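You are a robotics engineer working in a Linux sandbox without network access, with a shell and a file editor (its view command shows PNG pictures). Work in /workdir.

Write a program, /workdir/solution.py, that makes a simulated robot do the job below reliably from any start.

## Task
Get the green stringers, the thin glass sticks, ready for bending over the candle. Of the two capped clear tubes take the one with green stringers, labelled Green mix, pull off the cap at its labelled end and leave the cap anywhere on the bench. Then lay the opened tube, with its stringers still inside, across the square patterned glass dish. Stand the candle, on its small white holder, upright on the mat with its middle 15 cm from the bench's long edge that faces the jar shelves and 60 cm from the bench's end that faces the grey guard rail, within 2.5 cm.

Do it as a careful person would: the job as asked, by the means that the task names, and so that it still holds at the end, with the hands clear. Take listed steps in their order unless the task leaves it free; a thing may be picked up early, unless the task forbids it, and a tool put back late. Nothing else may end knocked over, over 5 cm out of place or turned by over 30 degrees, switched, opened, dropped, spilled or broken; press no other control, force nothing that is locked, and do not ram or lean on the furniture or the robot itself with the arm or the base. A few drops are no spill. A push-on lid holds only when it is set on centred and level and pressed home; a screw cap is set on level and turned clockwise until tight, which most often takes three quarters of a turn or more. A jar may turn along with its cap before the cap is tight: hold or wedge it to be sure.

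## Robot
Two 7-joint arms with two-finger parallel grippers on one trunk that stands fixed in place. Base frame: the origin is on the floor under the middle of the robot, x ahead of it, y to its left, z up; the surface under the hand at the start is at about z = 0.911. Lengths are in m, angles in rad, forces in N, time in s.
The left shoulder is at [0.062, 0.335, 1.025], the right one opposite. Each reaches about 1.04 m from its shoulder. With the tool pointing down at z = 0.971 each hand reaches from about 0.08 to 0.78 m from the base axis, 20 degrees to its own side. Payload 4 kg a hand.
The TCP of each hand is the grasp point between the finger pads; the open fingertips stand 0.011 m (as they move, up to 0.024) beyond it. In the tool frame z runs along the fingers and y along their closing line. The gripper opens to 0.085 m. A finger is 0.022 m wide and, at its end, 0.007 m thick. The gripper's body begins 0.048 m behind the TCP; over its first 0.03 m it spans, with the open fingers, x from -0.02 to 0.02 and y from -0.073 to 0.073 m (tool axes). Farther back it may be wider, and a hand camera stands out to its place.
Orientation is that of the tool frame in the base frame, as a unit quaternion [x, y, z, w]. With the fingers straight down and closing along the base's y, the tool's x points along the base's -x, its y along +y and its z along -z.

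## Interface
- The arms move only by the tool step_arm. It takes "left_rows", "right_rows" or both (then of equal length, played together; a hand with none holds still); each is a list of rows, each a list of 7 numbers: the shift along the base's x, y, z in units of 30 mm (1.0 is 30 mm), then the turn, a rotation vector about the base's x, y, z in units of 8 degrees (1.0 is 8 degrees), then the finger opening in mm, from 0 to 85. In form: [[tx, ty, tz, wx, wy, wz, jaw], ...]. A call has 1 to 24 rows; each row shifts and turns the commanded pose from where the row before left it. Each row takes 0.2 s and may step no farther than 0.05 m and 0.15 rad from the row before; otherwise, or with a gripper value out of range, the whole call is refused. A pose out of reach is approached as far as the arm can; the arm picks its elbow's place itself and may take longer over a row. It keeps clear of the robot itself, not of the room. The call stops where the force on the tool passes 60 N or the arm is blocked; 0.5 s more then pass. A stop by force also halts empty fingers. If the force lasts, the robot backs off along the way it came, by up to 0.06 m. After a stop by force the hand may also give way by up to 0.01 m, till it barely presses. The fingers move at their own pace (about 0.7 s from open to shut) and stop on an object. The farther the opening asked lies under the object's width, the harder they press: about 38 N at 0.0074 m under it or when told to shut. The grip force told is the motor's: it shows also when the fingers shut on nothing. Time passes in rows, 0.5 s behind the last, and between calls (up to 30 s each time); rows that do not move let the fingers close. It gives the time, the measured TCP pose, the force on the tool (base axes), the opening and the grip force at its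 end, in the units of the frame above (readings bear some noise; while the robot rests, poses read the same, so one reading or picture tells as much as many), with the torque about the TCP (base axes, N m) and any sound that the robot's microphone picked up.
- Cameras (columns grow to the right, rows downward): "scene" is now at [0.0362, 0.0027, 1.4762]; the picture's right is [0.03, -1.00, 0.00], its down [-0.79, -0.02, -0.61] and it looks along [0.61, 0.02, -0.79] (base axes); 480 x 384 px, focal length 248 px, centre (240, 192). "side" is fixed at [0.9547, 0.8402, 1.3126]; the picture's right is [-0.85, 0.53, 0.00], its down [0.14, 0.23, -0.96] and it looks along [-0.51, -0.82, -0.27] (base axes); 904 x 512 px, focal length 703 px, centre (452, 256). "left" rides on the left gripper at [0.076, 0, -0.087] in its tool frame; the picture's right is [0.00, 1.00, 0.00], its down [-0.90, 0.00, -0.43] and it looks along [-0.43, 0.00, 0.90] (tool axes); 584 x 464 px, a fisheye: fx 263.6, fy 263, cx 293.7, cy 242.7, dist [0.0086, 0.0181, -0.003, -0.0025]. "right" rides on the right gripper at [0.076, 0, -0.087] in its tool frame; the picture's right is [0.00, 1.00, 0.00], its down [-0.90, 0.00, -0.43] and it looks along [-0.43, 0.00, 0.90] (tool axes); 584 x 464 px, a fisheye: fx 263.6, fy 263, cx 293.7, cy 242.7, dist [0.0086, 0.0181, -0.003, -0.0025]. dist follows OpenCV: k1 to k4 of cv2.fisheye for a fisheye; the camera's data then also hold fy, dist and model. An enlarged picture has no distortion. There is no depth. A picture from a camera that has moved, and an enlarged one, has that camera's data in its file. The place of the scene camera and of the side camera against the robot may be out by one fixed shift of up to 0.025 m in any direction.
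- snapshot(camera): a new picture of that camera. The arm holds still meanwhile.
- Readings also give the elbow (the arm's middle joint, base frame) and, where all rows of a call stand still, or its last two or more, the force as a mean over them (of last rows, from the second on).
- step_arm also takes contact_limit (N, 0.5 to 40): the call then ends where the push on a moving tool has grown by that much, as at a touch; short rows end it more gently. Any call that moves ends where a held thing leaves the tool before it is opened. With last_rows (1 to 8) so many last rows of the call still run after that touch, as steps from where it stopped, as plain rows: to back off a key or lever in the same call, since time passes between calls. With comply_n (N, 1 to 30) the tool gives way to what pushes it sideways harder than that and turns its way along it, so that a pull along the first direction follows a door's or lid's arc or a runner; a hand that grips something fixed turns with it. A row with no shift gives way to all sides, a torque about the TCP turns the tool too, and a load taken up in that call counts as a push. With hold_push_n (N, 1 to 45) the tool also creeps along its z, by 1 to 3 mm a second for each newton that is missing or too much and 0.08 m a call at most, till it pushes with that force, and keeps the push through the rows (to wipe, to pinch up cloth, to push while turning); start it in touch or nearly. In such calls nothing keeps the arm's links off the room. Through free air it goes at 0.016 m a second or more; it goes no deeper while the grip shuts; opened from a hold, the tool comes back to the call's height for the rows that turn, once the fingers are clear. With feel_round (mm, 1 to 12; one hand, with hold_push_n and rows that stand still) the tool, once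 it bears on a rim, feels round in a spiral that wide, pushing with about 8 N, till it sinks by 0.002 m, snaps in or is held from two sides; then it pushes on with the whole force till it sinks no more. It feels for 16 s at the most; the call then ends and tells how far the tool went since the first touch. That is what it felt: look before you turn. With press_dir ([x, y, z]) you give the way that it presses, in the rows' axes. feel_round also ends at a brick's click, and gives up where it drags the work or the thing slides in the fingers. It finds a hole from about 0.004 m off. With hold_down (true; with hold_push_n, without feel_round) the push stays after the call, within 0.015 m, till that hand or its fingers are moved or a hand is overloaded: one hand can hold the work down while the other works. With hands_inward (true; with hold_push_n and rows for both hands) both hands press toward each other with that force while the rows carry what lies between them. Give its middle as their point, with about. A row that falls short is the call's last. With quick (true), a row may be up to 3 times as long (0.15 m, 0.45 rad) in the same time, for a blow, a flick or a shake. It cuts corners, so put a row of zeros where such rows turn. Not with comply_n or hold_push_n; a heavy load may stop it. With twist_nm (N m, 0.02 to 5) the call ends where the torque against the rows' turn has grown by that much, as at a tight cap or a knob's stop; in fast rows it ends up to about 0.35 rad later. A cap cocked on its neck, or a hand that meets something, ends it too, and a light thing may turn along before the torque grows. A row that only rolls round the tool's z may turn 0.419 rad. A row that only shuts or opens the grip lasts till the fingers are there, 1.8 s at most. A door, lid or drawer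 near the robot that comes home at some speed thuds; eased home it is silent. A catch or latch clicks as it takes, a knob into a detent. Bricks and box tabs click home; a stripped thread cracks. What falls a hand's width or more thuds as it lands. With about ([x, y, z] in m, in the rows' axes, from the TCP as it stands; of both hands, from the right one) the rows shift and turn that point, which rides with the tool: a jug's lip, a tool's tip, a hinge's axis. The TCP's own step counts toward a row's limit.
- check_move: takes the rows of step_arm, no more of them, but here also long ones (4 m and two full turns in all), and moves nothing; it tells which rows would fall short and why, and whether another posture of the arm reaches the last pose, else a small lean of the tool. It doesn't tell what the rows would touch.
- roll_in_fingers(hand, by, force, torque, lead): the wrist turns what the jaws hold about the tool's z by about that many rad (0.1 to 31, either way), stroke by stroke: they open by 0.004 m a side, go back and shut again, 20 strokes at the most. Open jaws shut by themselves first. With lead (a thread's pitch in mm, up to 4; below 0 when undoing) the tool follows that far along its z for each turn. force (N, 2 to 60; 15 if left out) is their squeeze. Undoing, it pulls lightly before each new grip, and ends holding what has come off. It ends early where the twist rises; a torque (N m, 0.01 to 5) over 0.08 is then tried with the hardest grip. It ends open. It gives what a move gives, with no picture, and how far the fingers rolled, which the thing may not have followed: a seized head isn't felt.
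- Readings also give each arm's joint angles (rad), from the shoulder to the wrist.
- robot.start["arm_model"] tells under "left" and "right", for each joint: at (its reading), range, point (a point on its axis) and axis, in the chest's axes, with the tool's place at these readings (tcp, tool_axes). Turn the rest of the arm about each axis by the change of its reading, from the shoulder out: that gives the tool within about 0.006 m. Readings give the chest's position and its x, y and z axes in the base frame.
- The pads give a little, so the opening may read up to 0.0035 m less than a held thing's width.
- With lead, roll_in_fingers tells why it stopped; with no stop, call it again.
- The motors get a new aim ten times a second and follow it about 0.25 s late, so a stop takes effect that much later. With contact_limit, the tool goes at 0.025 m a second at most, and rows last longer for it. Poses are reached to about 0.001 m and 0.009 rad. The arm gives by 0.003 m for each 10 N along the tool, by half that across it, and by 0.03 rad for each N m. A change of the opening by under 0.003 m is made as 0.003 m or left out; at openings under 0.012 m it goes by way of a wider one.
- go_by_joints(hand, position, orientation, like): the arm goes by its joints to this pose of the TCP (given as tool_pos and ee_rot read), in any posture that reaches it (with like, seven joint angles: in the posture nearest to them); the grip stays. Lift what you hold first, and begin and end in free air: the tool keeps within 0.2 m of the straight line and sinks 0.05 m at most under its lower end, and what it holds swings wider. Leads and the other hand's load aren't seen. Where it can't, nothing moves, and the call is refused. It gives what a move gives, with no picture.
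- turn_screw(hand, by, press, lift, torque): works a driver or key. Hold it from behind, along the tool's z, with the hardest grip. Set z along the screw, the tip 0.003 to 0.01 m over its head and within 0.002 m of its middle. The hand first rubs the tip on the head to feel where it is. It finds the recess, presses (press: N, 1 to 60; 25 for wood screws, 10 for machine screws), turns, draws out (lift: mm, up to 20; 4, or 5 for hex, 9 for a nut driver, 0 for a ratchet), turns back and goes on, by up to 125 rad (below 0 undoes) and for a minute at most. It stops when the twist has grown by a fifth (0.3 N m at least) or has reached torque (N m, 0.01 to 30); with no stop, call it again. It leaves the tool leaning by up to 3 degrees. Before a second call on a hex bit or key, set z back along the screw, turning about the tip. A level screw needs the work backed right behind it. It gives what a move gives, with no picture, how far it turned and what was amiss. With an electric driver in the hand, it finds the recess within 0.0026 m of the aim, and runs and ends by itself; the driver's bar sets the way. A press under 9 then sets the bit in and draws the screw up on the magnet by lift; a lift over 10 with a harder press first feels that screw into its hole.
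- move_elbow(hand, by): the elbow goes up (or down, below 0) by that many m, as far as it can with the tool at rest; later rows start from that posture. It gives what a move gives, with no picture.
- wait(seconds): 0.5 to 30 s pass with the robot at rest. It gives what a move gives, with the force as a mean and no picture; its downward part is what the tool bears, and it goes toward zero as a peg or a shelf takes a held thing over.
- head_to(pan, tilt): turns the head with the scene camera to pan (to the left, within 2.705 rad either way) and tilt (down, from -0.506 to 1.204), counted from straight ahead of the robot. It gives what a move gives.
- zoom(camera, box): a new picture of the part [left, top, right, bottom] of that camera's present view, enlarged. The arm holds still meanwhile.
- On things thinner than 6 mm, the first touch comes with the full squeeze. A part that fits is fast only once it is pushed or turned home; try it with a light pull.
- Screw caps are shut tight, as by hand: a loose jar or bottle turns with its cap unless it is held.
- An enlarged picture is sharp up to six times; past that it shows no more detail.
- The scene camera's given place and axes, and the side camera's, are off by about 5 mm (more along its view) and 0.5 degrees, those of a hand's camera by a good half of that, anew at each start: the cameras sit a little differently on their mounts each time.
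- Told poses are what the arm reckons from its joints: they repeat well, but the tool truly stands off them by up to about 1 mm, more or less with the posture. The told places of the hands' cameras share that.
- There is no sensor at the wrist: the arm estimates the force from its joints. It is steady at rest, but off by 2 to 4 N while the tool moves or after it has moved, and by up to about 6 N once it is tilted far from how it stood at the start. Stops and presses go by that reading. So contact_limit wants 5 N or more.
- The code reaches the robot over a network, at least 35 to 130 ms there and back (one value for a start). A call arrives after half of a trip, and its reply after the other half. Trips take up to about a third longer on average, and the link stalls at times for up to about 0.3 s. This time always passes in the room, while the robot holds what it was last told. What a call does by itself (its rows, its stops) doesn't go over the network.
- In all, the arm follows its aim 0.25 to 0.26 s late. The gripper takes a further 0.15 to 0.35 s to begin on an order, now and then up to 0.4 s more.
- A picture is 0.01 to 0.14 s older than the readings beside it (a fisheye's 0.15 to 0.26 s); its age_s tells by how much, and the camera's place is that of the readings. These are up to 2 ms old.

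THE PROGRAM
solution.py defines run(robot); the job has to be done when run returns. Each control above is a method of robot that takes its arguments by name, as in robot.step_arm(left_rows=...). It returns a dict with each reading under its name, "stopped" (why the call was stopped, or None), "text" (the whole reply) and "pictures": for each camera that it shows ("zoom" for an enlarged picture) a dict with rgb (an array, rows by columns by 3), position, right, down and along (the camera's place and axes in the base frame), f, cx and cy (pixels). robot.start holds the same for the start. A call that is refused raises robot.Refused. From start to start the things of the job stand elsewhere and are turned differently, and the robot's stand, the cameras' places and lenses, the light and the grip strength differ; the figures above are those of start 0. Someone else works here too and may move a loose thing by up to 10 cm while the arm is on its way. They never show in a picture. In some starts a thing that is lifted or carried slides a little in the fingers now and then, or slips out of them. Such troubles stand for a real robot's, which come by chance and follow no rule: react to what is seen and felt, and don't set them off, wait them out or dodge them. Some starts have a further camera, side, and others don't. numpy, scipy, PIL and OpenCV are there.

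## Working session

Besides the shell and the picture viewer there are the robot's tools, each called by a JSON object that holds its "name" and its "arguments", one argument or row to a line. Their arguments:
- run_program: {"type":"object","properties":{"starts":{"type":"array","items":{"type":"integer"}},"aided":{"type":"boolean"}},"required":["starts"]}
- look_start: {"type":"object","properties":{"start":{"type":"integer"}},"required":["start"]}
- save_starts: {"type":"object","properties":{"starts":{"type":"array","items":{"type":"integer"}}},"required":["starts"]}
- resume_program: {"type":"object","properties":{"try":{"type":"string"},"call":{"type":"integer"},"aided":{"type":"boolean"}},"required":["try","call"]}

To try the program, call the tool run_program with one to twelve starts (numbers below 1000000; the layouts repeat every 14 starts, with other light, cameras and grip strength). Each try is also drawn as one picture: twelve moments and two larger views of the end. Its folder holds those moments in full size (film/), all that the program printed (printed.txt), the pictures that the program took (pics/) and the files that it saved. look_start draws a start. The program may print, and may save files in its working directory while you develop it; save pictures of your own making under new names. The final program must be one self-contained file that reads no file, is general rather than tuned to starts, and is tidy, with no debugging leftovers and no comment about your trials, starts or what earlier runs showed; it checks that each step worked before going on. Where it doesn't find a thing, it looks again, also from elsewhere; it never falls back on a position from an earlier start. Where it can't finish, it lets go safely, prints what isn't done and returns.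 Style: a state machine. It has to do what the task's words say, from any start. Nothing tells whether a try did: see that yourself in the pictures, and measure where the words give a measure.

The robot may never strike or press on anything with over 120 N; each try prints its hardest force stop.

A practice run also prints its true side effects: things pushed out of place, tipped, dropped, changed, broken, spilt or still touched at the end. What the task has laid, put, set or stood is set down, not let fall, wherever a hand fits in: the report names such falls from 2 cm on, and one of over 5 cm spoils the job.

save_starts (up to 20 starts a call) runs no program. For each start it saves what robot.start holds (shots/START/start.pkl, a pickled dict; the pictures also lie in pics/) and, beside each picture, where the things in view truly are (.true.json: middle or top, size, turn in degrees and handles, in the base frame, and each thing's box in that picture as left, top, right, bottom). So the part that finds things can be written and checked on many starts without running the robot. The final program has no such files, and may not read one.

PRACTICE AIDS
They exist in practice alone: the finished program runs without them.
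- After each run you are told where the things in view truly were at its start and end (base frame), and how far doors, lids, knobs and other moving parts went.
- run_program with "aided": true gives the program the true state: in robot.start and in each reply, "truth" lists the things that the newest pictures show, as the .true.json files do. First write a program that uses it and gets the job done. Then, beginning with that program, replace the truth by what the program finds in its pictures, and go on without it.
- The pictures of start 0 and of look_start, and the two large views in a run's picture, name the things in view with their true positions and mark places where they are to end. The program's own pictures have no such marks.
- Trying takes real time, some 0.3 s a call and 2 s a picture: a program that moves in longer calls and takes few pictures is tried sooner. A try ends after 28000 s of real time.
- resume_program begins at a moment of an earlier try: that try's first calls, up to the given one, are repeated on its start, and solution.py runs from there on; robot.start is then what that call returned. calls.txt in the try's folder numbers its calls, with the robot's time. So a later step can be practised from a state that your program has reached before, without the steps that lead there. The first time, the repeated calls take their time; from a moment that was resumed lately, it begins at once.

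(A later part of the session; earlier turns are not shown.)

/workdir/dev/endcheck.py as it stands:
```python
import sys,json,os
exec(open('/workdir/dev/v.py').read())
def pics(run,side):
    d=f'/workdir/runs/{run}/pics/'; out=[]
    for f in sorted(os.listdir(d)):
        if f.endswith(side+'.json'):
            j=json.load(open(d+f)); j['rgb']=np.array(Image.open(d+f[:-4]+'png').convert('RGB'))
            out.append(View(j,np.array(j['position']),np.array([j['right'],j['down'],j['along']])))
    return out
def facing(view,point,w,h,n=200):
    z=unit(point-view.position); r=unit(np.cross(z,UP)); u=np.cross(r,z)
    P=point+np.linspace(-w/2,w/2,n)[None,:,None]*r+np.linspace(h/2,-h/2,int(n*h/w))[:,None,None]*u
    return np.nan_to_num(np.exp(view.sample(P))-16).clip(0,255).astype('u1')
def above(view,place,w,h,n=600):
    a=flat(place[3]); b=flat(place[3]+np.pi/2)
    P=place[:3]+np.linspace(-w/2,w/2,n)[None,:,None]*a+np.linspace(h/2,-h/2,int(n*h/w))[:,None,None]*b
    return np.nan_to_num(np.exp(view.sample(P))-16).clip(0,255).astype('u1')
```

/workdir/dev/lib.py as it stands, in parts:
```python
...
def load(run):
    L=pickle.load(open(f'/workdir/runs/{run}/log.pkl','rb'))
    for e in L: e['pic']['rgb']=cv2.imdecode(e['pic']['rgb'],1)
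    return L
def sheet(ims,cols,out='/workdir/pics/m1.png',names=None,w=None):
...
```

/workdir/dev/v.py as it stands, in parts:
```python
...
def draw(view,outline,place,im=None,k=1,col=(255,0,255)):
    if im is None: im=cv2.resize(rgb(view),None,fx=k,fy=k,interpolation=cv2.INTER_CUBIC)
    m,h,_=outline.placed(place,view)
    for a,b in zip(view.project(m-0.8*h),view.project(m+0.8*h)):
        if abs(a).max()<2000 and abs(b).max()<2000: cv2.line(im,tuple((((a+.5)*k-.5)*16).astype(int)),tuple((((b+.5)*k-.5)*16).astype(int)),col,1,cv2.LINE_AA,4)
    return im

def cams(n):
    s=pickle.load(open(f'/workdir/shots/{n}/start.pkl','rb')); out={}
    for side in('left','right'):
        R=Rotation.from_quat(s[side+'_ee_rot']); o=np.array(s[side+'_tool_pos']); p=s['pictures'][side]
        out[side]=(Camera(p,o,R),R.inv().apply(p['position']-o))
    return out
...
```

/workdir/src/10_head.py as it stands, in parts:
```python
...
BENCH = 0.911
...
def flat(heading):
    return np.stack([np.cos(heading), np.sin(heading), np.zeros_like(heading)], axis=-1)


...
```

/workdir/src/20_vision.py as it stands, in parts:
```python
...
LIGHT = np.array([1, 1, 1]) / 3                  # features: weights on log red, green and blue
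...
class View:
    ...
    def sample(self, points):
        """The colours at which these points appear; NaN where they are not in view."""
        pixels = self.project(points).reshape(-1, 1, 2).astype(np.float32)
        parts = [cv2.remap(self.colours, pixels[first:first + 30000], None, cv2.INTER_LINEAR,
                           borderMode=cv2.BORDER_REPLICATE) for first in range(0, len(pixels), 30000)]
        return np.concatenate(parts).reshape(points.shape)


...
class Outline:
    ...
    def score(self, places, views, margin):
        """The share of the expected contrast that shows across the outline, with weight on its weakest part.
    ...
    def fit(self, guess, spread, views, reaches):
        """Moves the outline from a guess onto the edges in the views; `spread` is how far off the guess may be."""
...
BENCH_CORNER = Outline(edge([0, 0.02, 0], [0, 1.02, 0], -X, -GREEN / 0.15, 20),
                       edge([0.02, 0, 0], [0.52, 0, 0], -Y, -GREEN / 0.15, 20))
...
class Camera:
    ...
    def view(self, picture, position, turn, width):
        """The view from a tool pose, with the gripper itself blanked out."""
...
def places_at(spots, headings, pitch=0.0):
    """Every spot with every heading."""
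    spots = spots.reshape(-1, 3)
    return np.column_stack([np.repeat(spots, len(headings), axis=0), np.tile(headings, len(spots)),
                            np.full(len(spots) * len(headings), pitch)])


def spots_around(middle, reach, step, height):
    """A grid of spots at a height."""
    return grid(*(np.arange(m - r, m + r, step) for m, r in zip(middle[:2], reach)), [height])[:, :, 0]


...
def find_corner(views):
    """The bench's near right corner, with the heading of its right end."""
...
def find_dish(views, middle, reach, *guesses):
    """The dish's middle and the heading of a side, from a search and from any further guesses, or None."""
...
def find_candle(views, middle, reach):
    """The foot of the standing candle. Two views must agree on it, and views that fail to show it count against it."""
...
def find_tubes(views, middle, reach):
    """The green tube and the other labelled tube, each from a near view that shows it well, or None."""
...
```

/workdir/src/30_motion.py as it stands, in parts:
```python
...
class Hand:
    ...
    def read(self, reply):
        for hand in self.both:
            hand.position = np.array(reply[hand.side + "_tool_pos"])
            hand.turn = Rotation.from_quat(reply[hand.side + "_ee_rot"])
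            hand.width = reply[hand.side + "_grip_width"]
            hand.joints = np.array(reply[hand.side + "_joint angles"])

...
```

```bash
cd /workdir && cat > /tmp/c2.py <<'EOF'
exec(open('/workdir/dev/endcheck.py').read())
T={1403:((.5,.01),(.374,.018),(.372,.274),(.373,.273),74),5872:((.5,.01),(.373,.025),(.437,.309),(.438,.308),91),9031:((.55,.01),(.425,.023),(.477,.306),(.478,.306),101),
23456:((.5,.01),(.373,.025),(.437,.309),(.438,.312),91),48817:((.5,.01),(.371,.027),(.36,.266),(.36,.266),-18),77120:((.55,-.04),(.423,-.022),(.499,.271),(.502,.271),82),
130579:((.55,.01),(.425,.027),(.477,.306),(.48,.307),101),268444:((.55,-.04),(.424,-.027),(.499,.271),(.503,.269),82),401963:((.5,-.04),(.373,-.014),(.394,.222),(.393,.221),-39),
555018:((.5,-.04),(.375,-.022),(.424,.181),(.426,.181),104),730291:((.5,-.04),(.372,-.027),(.394,.222),(.394,.221),-39),918650:((.5,-.04),(.372,-.025),(.377,.258),(.377,.256),-49)}
A=[];B=[]
for n,(mat,post,dish,tube,h) in T.items():
    run=f'024_start{n}'
    print(n,'holder off %.0f mm'%(1000*np.linalg.norm(np.array(post)-mat-[-.12,.01])),'tube off %.0f mm'%(1000*np.linalg.norm(np.array(tube)-dish)))
    p=np.array([*post,0.965]); R=pics(run,'right'); near=[v for v in R[-8:] if 0.15<np.linalg.norm(v.position-p)<0.40 and v.position[2]<1.27]
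    A.append(facing(R[-4] if n!=48817 else R[-7],p,0.075,0.15,200))
    B.append(above(pics(run,'left')[-2 if n!=48817 else -5],np.array([*tube,0.934,radians(h-90)]),0.52,0.09,640))
sheet(A,6,'/workdir/pics/m1.png',list(T)); sheet(B,2,'/workdir/pics/m2.png',list(T))
EOF
python3 /tmp/c2.py; tail -42 runs/024_start48817/calls.txt | awk '{printf "%s:%s ",$1,$4}'; ls runs/024_start48817/pics | grep png | tail -16 | tr '\n' ' '
```

```text
1403 holder off 6 mm tube off 1 mm
5872 holder off 9 mm tube off 1 mm
9031 holder off 6 mm tube off 1 mm
23456 holder off 9 mm tube off 3 mm
48817 holder off 11 mm tube off 0 mm
77120 holder off 11 mm tube off 3 mm
130579 holder off 9 mm tube off 3 mm
268444 holder off 7 mm tube off 4 mm
401963 holder off 17 mm tube off 1 mm
555018 holder off 9 mm tube off 2 mm
730291 holder off 9 mm tube off 1 mm
918650 holder off 9 mm tube off 2 mm
102:step_arm 103:check_move 104:step_arm 105:wait 106:snapshot 107:step_arm 108:wait 109:snapshot 110:step_arm 111:wait 112:snapshot 113:step_arm 114:step_arm 115:check_move 116:step_arm 117:step_arm 118:step_arm 119:step_arm 120:step_arm 121:wait 122:snapshot 123:step_arm 124:wait 125:snapshot 126:step_arm 127:go_by_joints 128:step_arm 129:wait 130:snapshot 131:step_arm 132:wait 133:snapshot 134:step_arm 135:wait 136:snapshot 137:go_by_joints 138:step_arm 139:wait 140:snapshot 141:step_arm 142:wait 143:snapshot 099_right.png 103_left.png 105_right.png 108_left.png 111_left.png 118_left.png 126_right.png 130_right.png 133_right.png 144_right.png 147_right.png 153_right.png 157_right.png 160_right.png 165_left.png 168_left.png 
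```

View /workdir/pics/m1.png

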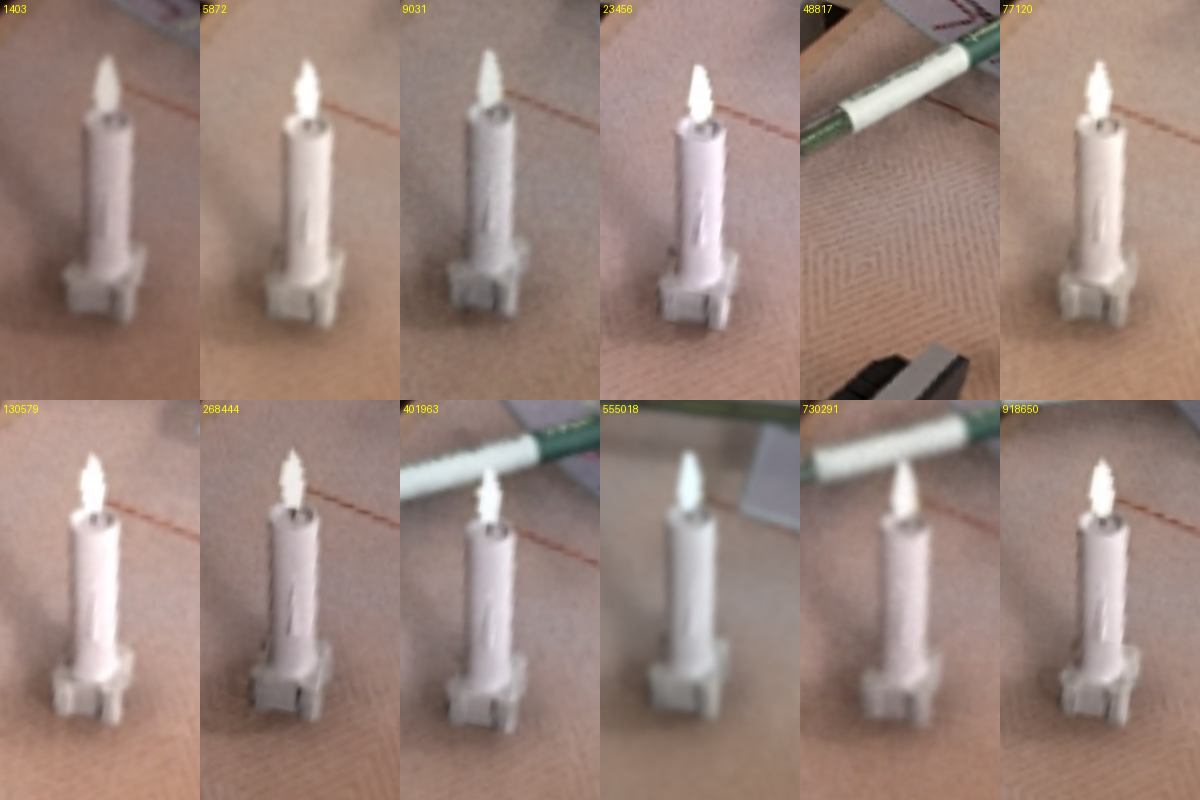

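View /workdir/pics/m2.png

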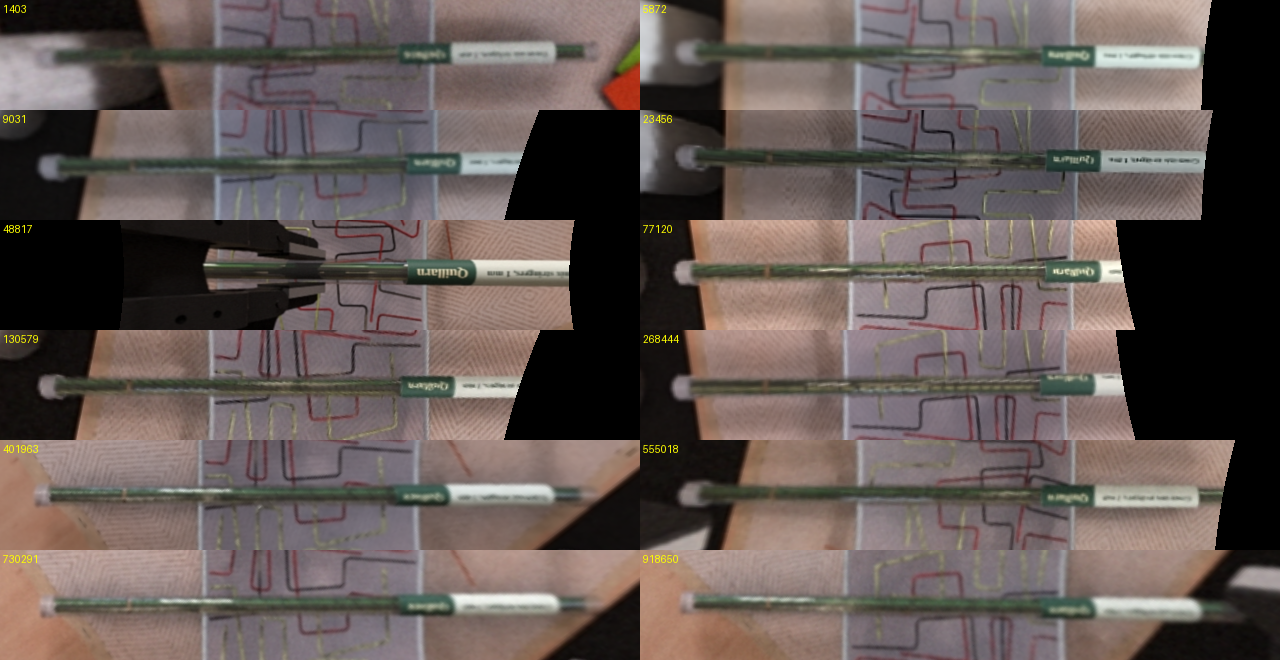

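```bash
cd /workdir && head -60 runs/024_start48817/calls.txt | awk '{printf "%s:%s ",$1,$4}'; echo; cat > /tmp/c3.py <<'EOF'
exec(open('/workdir/dev/endcheck.py').read())
np.set_printoptions(precision=1,suppress=True,linewidth=200)
r='024_start48817'
sheet([facing(pics(r,'right')[-4],np.array([.371,.027,.965]),0.075,0.15,200),above(pics(r,'left')[-2],np.array([.36,.266,0.934,radians(-108)]),0.52,0.2,900)],2,'/workdir/pics/m1.png',['48817']*2)
# slide of the tube in the left fingers: the band's place in the camera frame in every picture taken while it is held
for run in sorted(os.listdir('/workdir/runs')):
    if not run.startswith(('022','023','024')): continue
    L=[v for v in pics(run,'left') if v.position[2]<1.09]
    out=[]
    for v in L:
        c=v.colours; g=(c[...,1]-c[...,0]); 
        col=np.nanmean(c[:,286:302]@LIGHT,axis=1)
        out.append((v.position[2],col))
    held=[(z,col) for z,col in out]
    edges=[]
    for z,col in held:
        d=-ndimage.gaussian_filter1d(np.nan_to_num(col,nan=np.nanmedian(col)),1.5,order=1)[20:220]
        edges.append('%d(%.3f)'%(20+d.argmax(),z))
    print(run,*edges)
EOF
python3 /tmp/c3.py 2>/dev/null
```

```text
1:go_by_joints 2:step_arm 3:wait 4:snapshot 5:step_arm 6:wait 7:snapshot 8:step_arm 9:wait 10:snapshot 11:go_by_joints 12:step_arm 13:wait 14:snapshot 15:step_arm 16:wait 17:snapshot 18:go_by_joints 19:step_arm 20:wait 21:snapshot 22:step_arm 23:wait 24:snapshot 25:step_arm 26:wait 27:snapshot 28:go_by_joints 29:step_arm 30:wait 31:snapshot 32:step_arm 33:wait 34:snapshot 35:step_arm 36:wait 37:snapshot 38:step_arm 39:wait 40:snapshot 41:step_arm 42:wait 43:snapshot 44:step_arm 45:wait 46:snapshot 47:step_arm 48:step_arm 49:step_arm 50:step_arm 51:step_arm 52:wait 53:snapshot 54:step_arm 55:wait 56:snapshot 57:wait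 58:snapshot 59:step_arm 60:wait 
022_start200 98(1.076) 74(1.047) 74(1.085) 74(1.085) 74(1.085) 74(1.085) 74(1.085) 74(1.086) 74(1.085) 74(1.085)
022_start201 88(1.076) 62(1.046) 62(1.087) 62(1.087) 62(1.087) 62(1.087) 62(1.087) 62(1.087) 62(1.087) 62(1.087)
022_start202 101(1.076) 76(1.046) 76(1.085) 76(1.085) 76(1.085) 76(1.085) 76(1.085) 76(1.086) 76(1.086) 76(1.085)
022_start203 104(1.077) 80(1.048) 80(1.086) 80(1.086) 80(1.086) 80(1.086) 80(1.087) 80(1.087) 80(1.086) 80(1.086)
022_start204 116(1.083) 86(1.052)
022_start205 101(1.077) 77(1.048) 77(1.088) 77(1.088) 76(1.088) 76(1.088) 77(1.088) 77(1.088) 77(1.088)
022_start206 100(1.077) 76(1.048) 76(1.088) 76(1.088) 78(1.088) 78(1.088) 78(1.089) 78(1.089) 78(1.089)
023_start207 96(1.077) 72(1.047) 72(1.086) 72(1.087) 74(1.087) 74(1.087) 74(1.088) 76(1.087) 76(1.086) 76(1.086) 76(1.086)
023_start208 99(1.077) 73(1.047) 73(1.087) 73(1.087) 73(1.087) 73(1.087) 73(1.087) 73(1.087) 73(1.087)
023_start209 97(1.077) 69(1.048) 69(1.086) 69(1.087) 68(1.087) 68(1.087) 68(1.087) 68(1.088) 68(1.088)
023_start210 96(1.076) 72(1.047) 72(1.086) 72(1.086) 71(1.086) 71(1.087) 71(1.087) 71(1.086) 71(1.087) 71(1.087)
023_start211 106(1.077) 83(1.048) 83(1.086) 83(1.086) 83(1.086) 83(1.086) 83(1.086) 83(1.086) 83(1.087) 83(1.087)
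023_start212 103(1.076) 78(1.046) 78(1.084) 78(1.085) 79(1.085) 79(1.085) 79(1.086) 79(1.085) 79(1.086) 79(1.085) 79(1.085)
023_start213 99(1.078) 73(1.048) 73(1.090) 73(1.090) 73(1.090) 73(1.090)
024_start130579 98(1.076) 71(1.046) 71(1.084) 71(1.085) 71(1.085) 71(1.085) 71(1.085) 71(1.085) 71(1.085) 71(1.085)
024_start1403 95(1.077) 69(1.047) 69(1.088) 69(1.088) 70(1.088) 70(1.088) 70(1.089) 70(1.088) 69(1.087) 70(1.087)
024_start23456 90(1.078) 62(1.048) 62(1.087) 62(1.087) 62(1.087) 62(1.087) 62(1.087) 62(1.088) 65(1.087) 65(1.087)
024_start268444 117(1.083) 91(1.052)
024_start401963 95(1.076) 71(1.047) 71(1.086) 71(1.086) 71(1.086) 71(1.086) 71(1.086) 71(1.086) 71(1.086)
024_start48817 100(1.077) 77(1.047) 77(1.087) 77(1.087) 78(1.088) 78(1.088) 78(1.088) 78(1.089) 78(1.089)
024_start555018 95(1.077) 69(1.047) 69(1.084) 69(1.085) 69(1.085) 69(1.085) 69(1.085) 69(1.085) 69(1.085) 69(1.085)
024_start5872 96(1.077) 73(1.048) 73(1.088) 73(1.088) 73(1.088) 73(1.088) 74(1.089) 74(1.087) 74(1.088) 74(1.088)
024_start730291 98(1.077) 74(1.047) 74(1.087) 74(1.087) 75(1.087) 75(1.087) 75(1.088) 75(1.087) 75(1.087)
024_start77120 110(1.082) 83(1.054)
024_start9031 89(1.077) 61(1.047) 61(1.087) 61(1.087) 61(1.087) 61(1.087) 61(1.087) 61(1.087) 61(1.088) 61(1.088)
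024_start918650 100(1.077) 74(1.047) 74(1.087) 74(1.087) 74(1.087) 74(1.087) 74(1.088) 74(1.087) 74(1.087)
```

View /workdir/pics/m1.png

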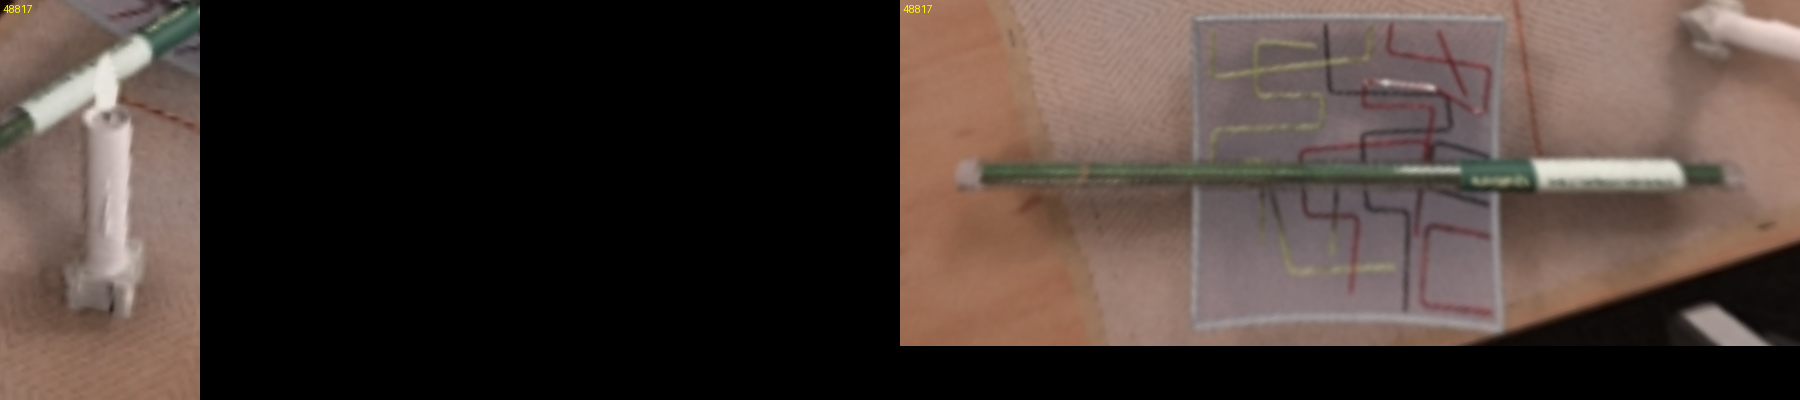

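{"name": "save_starts", "arguments": {
  "starts": [1403,5872,9031,23456,48817,77120,130579,268444,401963,555018,730291,918650,200,201,203,204,205,209,210,213]
}}

```text
shots/1403: start.pkl, pics/000_scene.true.json, pics/000_right.true.json, pics/000_left.true.json, pics/000_side.true.json
shots/5872: start.pkl, pics/000_scene.true.json, pics/000_right.true.json, pics/000_left.true.json, pics/000_side.true.json
shots/9031: start.pkl, pics/000_scene.true.json, pics/000_right.true.json, pics/000_left.true.json, pics/000_side.true.json
shots/23456: start.pkl, pics/000_scene.true.json, pics/000_right.true.json, pics/000_left.true.json, pics/000_side.true.json
shots/48817: start.pkl, pics/000_scene.true.json, pics/000_right.true.json, pics/000_left.true.json, pics/000_side.true.json
shots/77120: start.pkl, pics/000_scene.true.json, pics/000_right.true.json, pics/000_left.true.json, pics/000_side.true.json
shots/130579: start.pkl, pics/000_scene.true.json, pics/000_right.true.json, pics/000_left.true.json, pics/000_side.true.json
shots/268444: start.pkl, pics/000_scene.true.json, pics/000_right.true.json, pics/000_left.true.json, pics/000_side.true.json
shots/401963: start.pkl, pics/000_scene.true.json, pics/000_right.true.json, pics/000_left.true.json, pics/000_side.true.json
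shots/555018: start.pkl, pics/000_scene.true.json, pics/000_right.true.json, pics/000_left.true.json, pics/000_side.true.json
shots/730291: start.pkl, pics/000_scene.true.json, pics/000_right.true.json, pics/000_left.true.json, pics/000_side.true.json
shots/918650: start.pkl, pics/000_scene.true.json, pics/000_right.true.json, pics/000_left.true.json, pics/000_side.true.json
shots/200: start.pkl, pics/000_scene.true.json, pics/000_right.true.json, pics/000_left.true.json, pics/000_side.true.json
shots/201: start.pkl, pics/000_scene.true.json, pics/000_right.true.json, pics/000_left.true.json, pics/000_side.true.json
shots/203: start.pkl, pics/000_scene.true.json, pics/000_right.true.json, pics/000_left.true.json, pics/000_side.true.json
shots/204: start.pkl, pics/000_scene.true.json, pics/000_right.true.json, pics/000_left.true.json, pics/000_side.true.json
shots/205: start.pkl, pics/000_scene.true.json, pics/000_right.true.json, pics/000_left.true.json, pics/000_side.true.json
shots/209: start.pkl, pics/000_scene.true.json, pics/000_right.true.json, pics/000_left.true.json, pics/000_side.true.json
shots/210: start.pkl, pics/000_scene.true.json, pics/000_right.true.json, pics/000_left.true.json, pics/000_side.true.json
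shots/213: start.pkl, pics/000_scene.true.json, pics/000_right.true.json, pics/000_left.true.json, pics/000_side.true.json
```

```bash
cd /workdir && cat >> dev/endcheck.py <<'EOF'
END={200:((.55,.01),(.422,.023)),201:((.5,.01),(.376,.022)),203:((.5,.06),(.371,.078)),204:((.55,-.04),(.425,-.023)),205:((.5,-.04),(.374,-.025)),209:((.5,.01),(.376,.02)),210:((.55,.01),(.423,.028)),213:((.5,.01),(.37,.027)),
1403:((.5,.01),(.374,.018)),5872:((.5,.01),(.373,.025)),9031:((.55,.01),(.425,.023)),23456:((.5,.01),(.373,.025)),48817:((.5,.01),(.371,.027)),77120:((.55,-.04),(.423,-.022)),
130579:((.55,.01),(.425,.027)),268444:((.55,-.04),(.424,-.027)),401963:((.5,-.04),(.373,-.014)),555018:((.5,-.04),(.375,-.022)),730291:((.5,-.04),(.372,-.027)),918650:((.5,-.04),(.372,-.025))}
def replay(n,count=99):
    """Views as the program built them (open fingers assumed), in the order taken."""
    run=glob.glob(f'/workdir/runs/02[2-9]_start{n}')[0]; C=cams(n); out=[]
    for f in sorted(os.listdir(run+'/pics')):
        if f.endswith('.json') and not f.startswith('000') and len(out)<count:
            side=f[4:-5]; j=json.load(open(run+'/pics/'+f)); j['rgb']=np.array(Image.open(run+'/pics/'+f[:-4]+'png').convert('RGB'))
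            c,seat=C[side]; R=Rotation.from_matrix(np.array([j['right'],j['down'],j['along']]).T@c.axes)
            v=c.view(j,np.array(j['position'])-R.apply(seat),R,0.085); v.side=side; v.shift=1000*(c.seat-seat); out.append(v)
    return out
def goal_of(c): return c[:2]+0.15*flat(c[3])[:2]+0.6*flat(c[3]+np.pi/2)[:2]
EOF
cat > /tmp/c4.py <<'EOF'
exec(open('/workdir/dev/endcheck.py').read())
np.set_printoptions(precision=1,suppress=True,linewidth=200,sign=' ')
E=[];P=[]
for n,(mat,post) in END.items():
    V=replay(n,5); c=find_corner(V); g=np.array(mat)+[-.12,.01]
    E.append(1000*(goal_of(c)-g)); P.append(1000*(post-goal_of(c)))
    print('%7d'%n,'goal err',E[-1],'place err',P[-1],'corner err',1000*(c[:2]-(g-[.15,.6])),'deg %.2f'%np.degrees(c[3]),'seat R',V[0].shift,'L',V[4].shift)
print(np.mean(E,0),np.std(E,0),np.mean(P,0),np.std(P,0))
V=replay(48817,5); m,r=np.array([.52,0]),np.array([.32,.62])
print('48817:',[x is not None for x in (find_corner(V),find_dish(V,m,r),find_candle(V,m,r),find_tubes(V,m,r)[0])])
EOF
python3 /tmp/c4.py
```

```text
    200 goal err [-5.6  6.2] place err [-2.4 -3.2] corner err [-1.6  5.2] deg 0.38 seat R [ 0.1  0.7  5.5] L [ 1.9  0.1  3. ]
    201 goal err [-4.4  6.2] place err [ 0.4 -4.2] corner err [-3.1  5.9] deg 0.13 seat R [-3.   0.2 -1.9] L [-5.  -2.2  2.8]
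    203 goal err [-7.8  5.7] place err [-1.2  2.3] corner err [-9.7  6.2] deg -0.18 seat R [-1.1  4.1 -2.8] L [ 3.9 -2.9  0.3]
    204 goal err [-8.1  4.9] place err [ 3.1  2.1] corner err [-7.6  4.8] deg 0.04 seat R [ 0.3 -2.6  1.7] L [-1.3  4.1  2.2]
    205 goal err [-8.9  7.6] place err [ 2.9 -2.6] corner err [-9.   7.6] deg -0.01 seat R [ 0.9  1.9 -2. ] L [ 1.1  1.7  1.7]
    209 goal err [-7.3  2.5] place err [ 3.3 -2.5] corner err [-7.4  2.5] deg -0.01 seat R [-4.8 -0.6  0.3] L [-1.1  0.8  5.2]
    210 goal err [-8.7  7.6] place err [ 1.7  0.4] corner err [-6.7  7.1] deg 0.19 seat R [ 0.5  0.3 -1.7] L [-1.2  1.4  0.9]
    213 goal err [-9.8  5. ] place err [-0.2  2. ] corner err [-7.9  4.5] deg 0.18 seat R [-0.1  1.9  3.5] L [-0.4  5.1  3.4]
   1403 goal err [-6.1  6.6] place err [ 0.1 -8.6] corner err [-1.3  5.4] deg 0.45 seat R [ 0.5 -2.1  2. ] L [-1.9 -3.4  1.6]
   5872 goal err [-7.4  4.6] place err [ 0.4  0.4] corner err [-6.6  4.4] deg 0.08 seat R [ 1.8 -1.7 -0.3] L [-0.7  1.1  2.8]
   9031 goal err [-9.3  8.9] place err [ 4.3 -5.9] corner err [-8.1  8.6] deg 0.12 seat R [-3.1  2.8  1.9] L [-7.  -0.4  5.2]
  23456 goal err [-4.8  3.7] place err [-2.2  1.3] corner err [-4.4  3.6] deg 0.04 seat R [ 1.4  1.3 -1. ] L [-3.7  3.7  5.8]Traceback (most recent call last):
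  File "/tmp/c4.py", line 6, in <module>
    E.append(1000*(goal_of(c)-g)); P.append(1000*(post-goal_of(c)))
                   ~~~~~~~^^^
  File "<string>", line 30, in goal_of
TypeError: 'NoneType' object is not subscriptable
```

```bash
cd /workdir && cat > /tmp/c4.py <<'EOF'
exec(open('/workdir/dev/endcheck.py').read())
np.set_printoptions(precision=1,suppress=True,linewidth=200,sign=' ')
E=[];P=[]
for n,(mat,post) in list(END.items())[12:]:
    V=replay(n,5); c=find_corner(V); g=np.array(mat)+[-.12,.01]
    if c is None: V=replay(n,10); c=find_corner(V); print('second round')
    E.append(1000*(goal_of(c)-g)); P.append(1000*(post-goal_of(c)))
    print('%7d'%n,'goal err',E[-1],'place err',P[-1],'corner err',1000*(c[:2]-(g-[.15,.6])),'deg %.2f'%np.degrees(c[3]),'score %.2f'%BENCH_CORNER.score(c,V,0.005),'seat R',V[0].shift,'L',V[4].shift)
ims=[]
for n in (48817,401963):
    V=replay(n,5); g=np.array(END[n][0])+[-.12,.01]; t=np.array([*(g-[.157,.594]),BENCH,0,0])
    places = places_at(spots_around([0.3, -0.6], [0.2, 0.3], 0.012, BENCH), radians(np.arange(-12, 13, 2)))
    s=BENCH_CORNER.score(places, V, 0.012); guess=places[s.argmax()]
    c = BENCH_CORNER.fit(guess, [0.02, 0.02, 0, 0.05, 0], V, (0.02, 0.012, 0.008))
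    print(n,'coarse',s.max(),1000*(guess-t)[:2],np.degrees(guess[3]),'true coarse',BENCH_CORNER.score(t,V,0.012),'fit',1000*(c-t)[:2],np.degrees(c[3]),BENCH_CORNER.score(c,V,0.005),'true fine',BENCH_CORNER.score(t,V,0.005))
    ims+=[draw(v,BENCH_CORNER,c) for v in V[:3]]
sheet(ims,3)
EOF
python3 /tmp/c4.py
```

```text
second round
  48817 goal err [-9.8 10.2] place err [ 0.8 -3.2] corner err [-9.6 10.2] deg 0.02 score 0.51 seat R [ 0.8 -3.2 -1.4] L [ 1.1  0.9 -0.5]
  77120 goal err [-6.8 10.4] place err [-0.2 -2.4] corner err [-5.8 10.2] deg 0.10 score 0.68 seat R [ 2.2 -1.4  0.8] L [-2.3  0.9  8.3]
 130579 goal err [-7.1  3.4] place err [ 2.1  3.6] corner err [-7.2  3.5] deg -0.00 score 0.75 seat R [-2.1  2.6  1.1] L [-0.7  0.1 -0.1]
 268444 goal err [-4.2  6.7] place err [-1.8 -3.7] corner err [-0.1  5.6] deg 0.40 score 0.56 seat R [-0.5  3.5  3.6] L [ 3.1 -1.7  5. ]
 401963 goal err [-5.9  8.2] place err [-1.1  7.8] corner err [-7.4  8.6] deg -0.15 score 0.67 seat R [ 1.   2.7 -0.4] L [-0.2  4.2  1.3]
 555018 goal err [-7.9 11.7] place err [ 2.9 -3.7] corner err [-7.2 11.5] deg 0.07 score 0.63 seat R [-0.7  0.4  2.2] L [-3.   1.  -0.4]
 730291 goal err [-6.7  4.4] place err [-1.3 -1.4] corner err [-4.9  4. ] deg 0.17 score 0.70 seat R [ 1.6 -0.2  1.4] L [ 0.8  1.4  0.9]
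 918650 goal err [-7.3  6.5] place err [-0.7 -1.5] corner err [-5.7  6.1] deg 0.15 score 0.69 seat R [ 0.9 -0.4 -0.7] L [ 0.2 -1.2  1.3]
48817 coarse 0.6851150070958667 [-3. -2.] 0.0 true coarse 0.5758947538336119 fit [ 0.9  3.7] 0.165328720456367 0.42381073378854334 true fine 0.3629807415273454
401963 coarse 0.8120442634820939 [-3.  0.] 0.0 true coarse 0.7188562012049886 fit [-0.4  2.6] -0.1481266077203444 0.6708640362819035 true fine 0.6560134555896124
```

View /workdir/pics/m1.png

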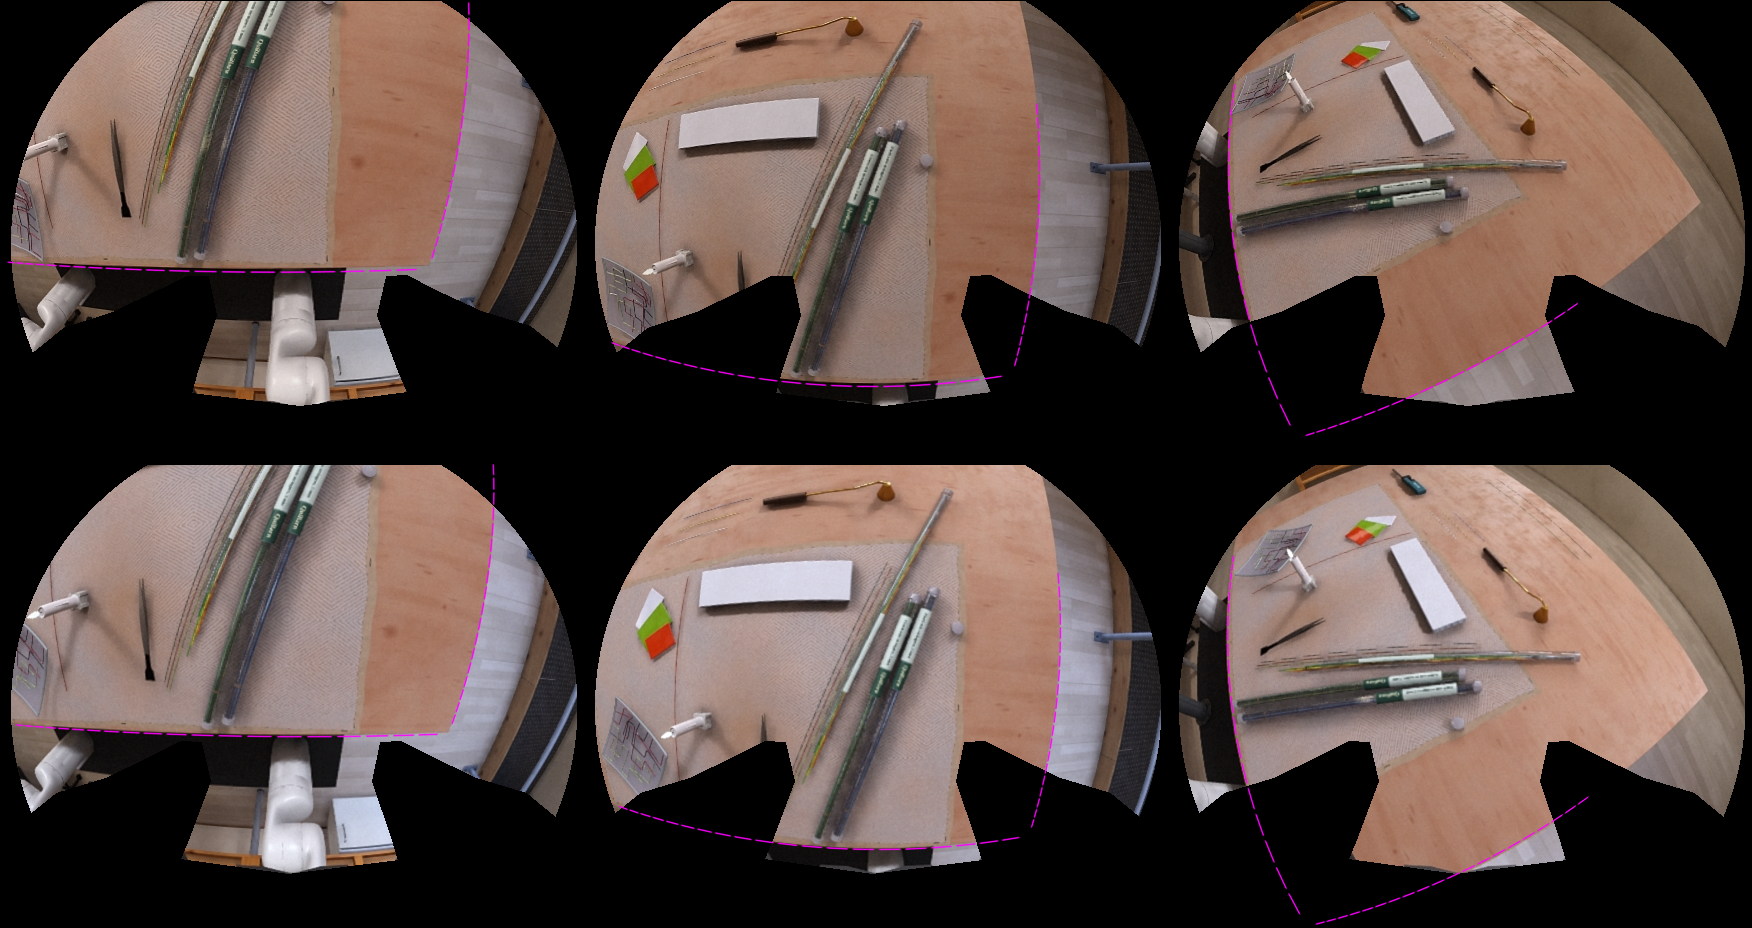

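```bash
cd /workdir && cat > /tmp/c5.py <<'EOF'
exec(open('/workdir/dev/endcheck.py').read())
np.set_printoptions(precision=1,suppress=True,linewidth=200,sign=' ')
off=np.linspace(-0.03,0.03,121)
rows=[]
for n in (48817,401963,268444,555018,200,209):
    V=replay(n,5); g=np.array(END[n][0])+[-.12,.01]; t=np.array([*(g-[.15,.6]),BENCH])
    ims=[]
    for k in (0,1,2,3):
        P=t+np.linspace(0.02,1.02,300)[None,:,None]*Y+off[::-1][:,None,None]*X
        im=np.nan_to_num(np.exp(V[k].sample(P))-16).clip(0,255).astype('u1'); im[60,::6]=(0,255,0); ims.append(im)
    for k in (0,1,2):
        P=t+np.linspace(0.02,0.52,150)[None,:,None]*X+off[::-1][:,None,None]*Y
        im=np.nan_to_num(np.exp(V[k].sample(P))-16).clip(0,255).astype('u1'); im[60,::6]=(0,255,0); ims.append(im)
    rows.append(np.hstack([np.pad(i,((0,4),(0,4),(0,0)),constant_values=255) for i in ims]))
Image.fromarray(np.vstack(rows)).save('/workdir/pics/m1.png')
EOF
python3 /tmp/c5.py
```

```text
(no output)
```

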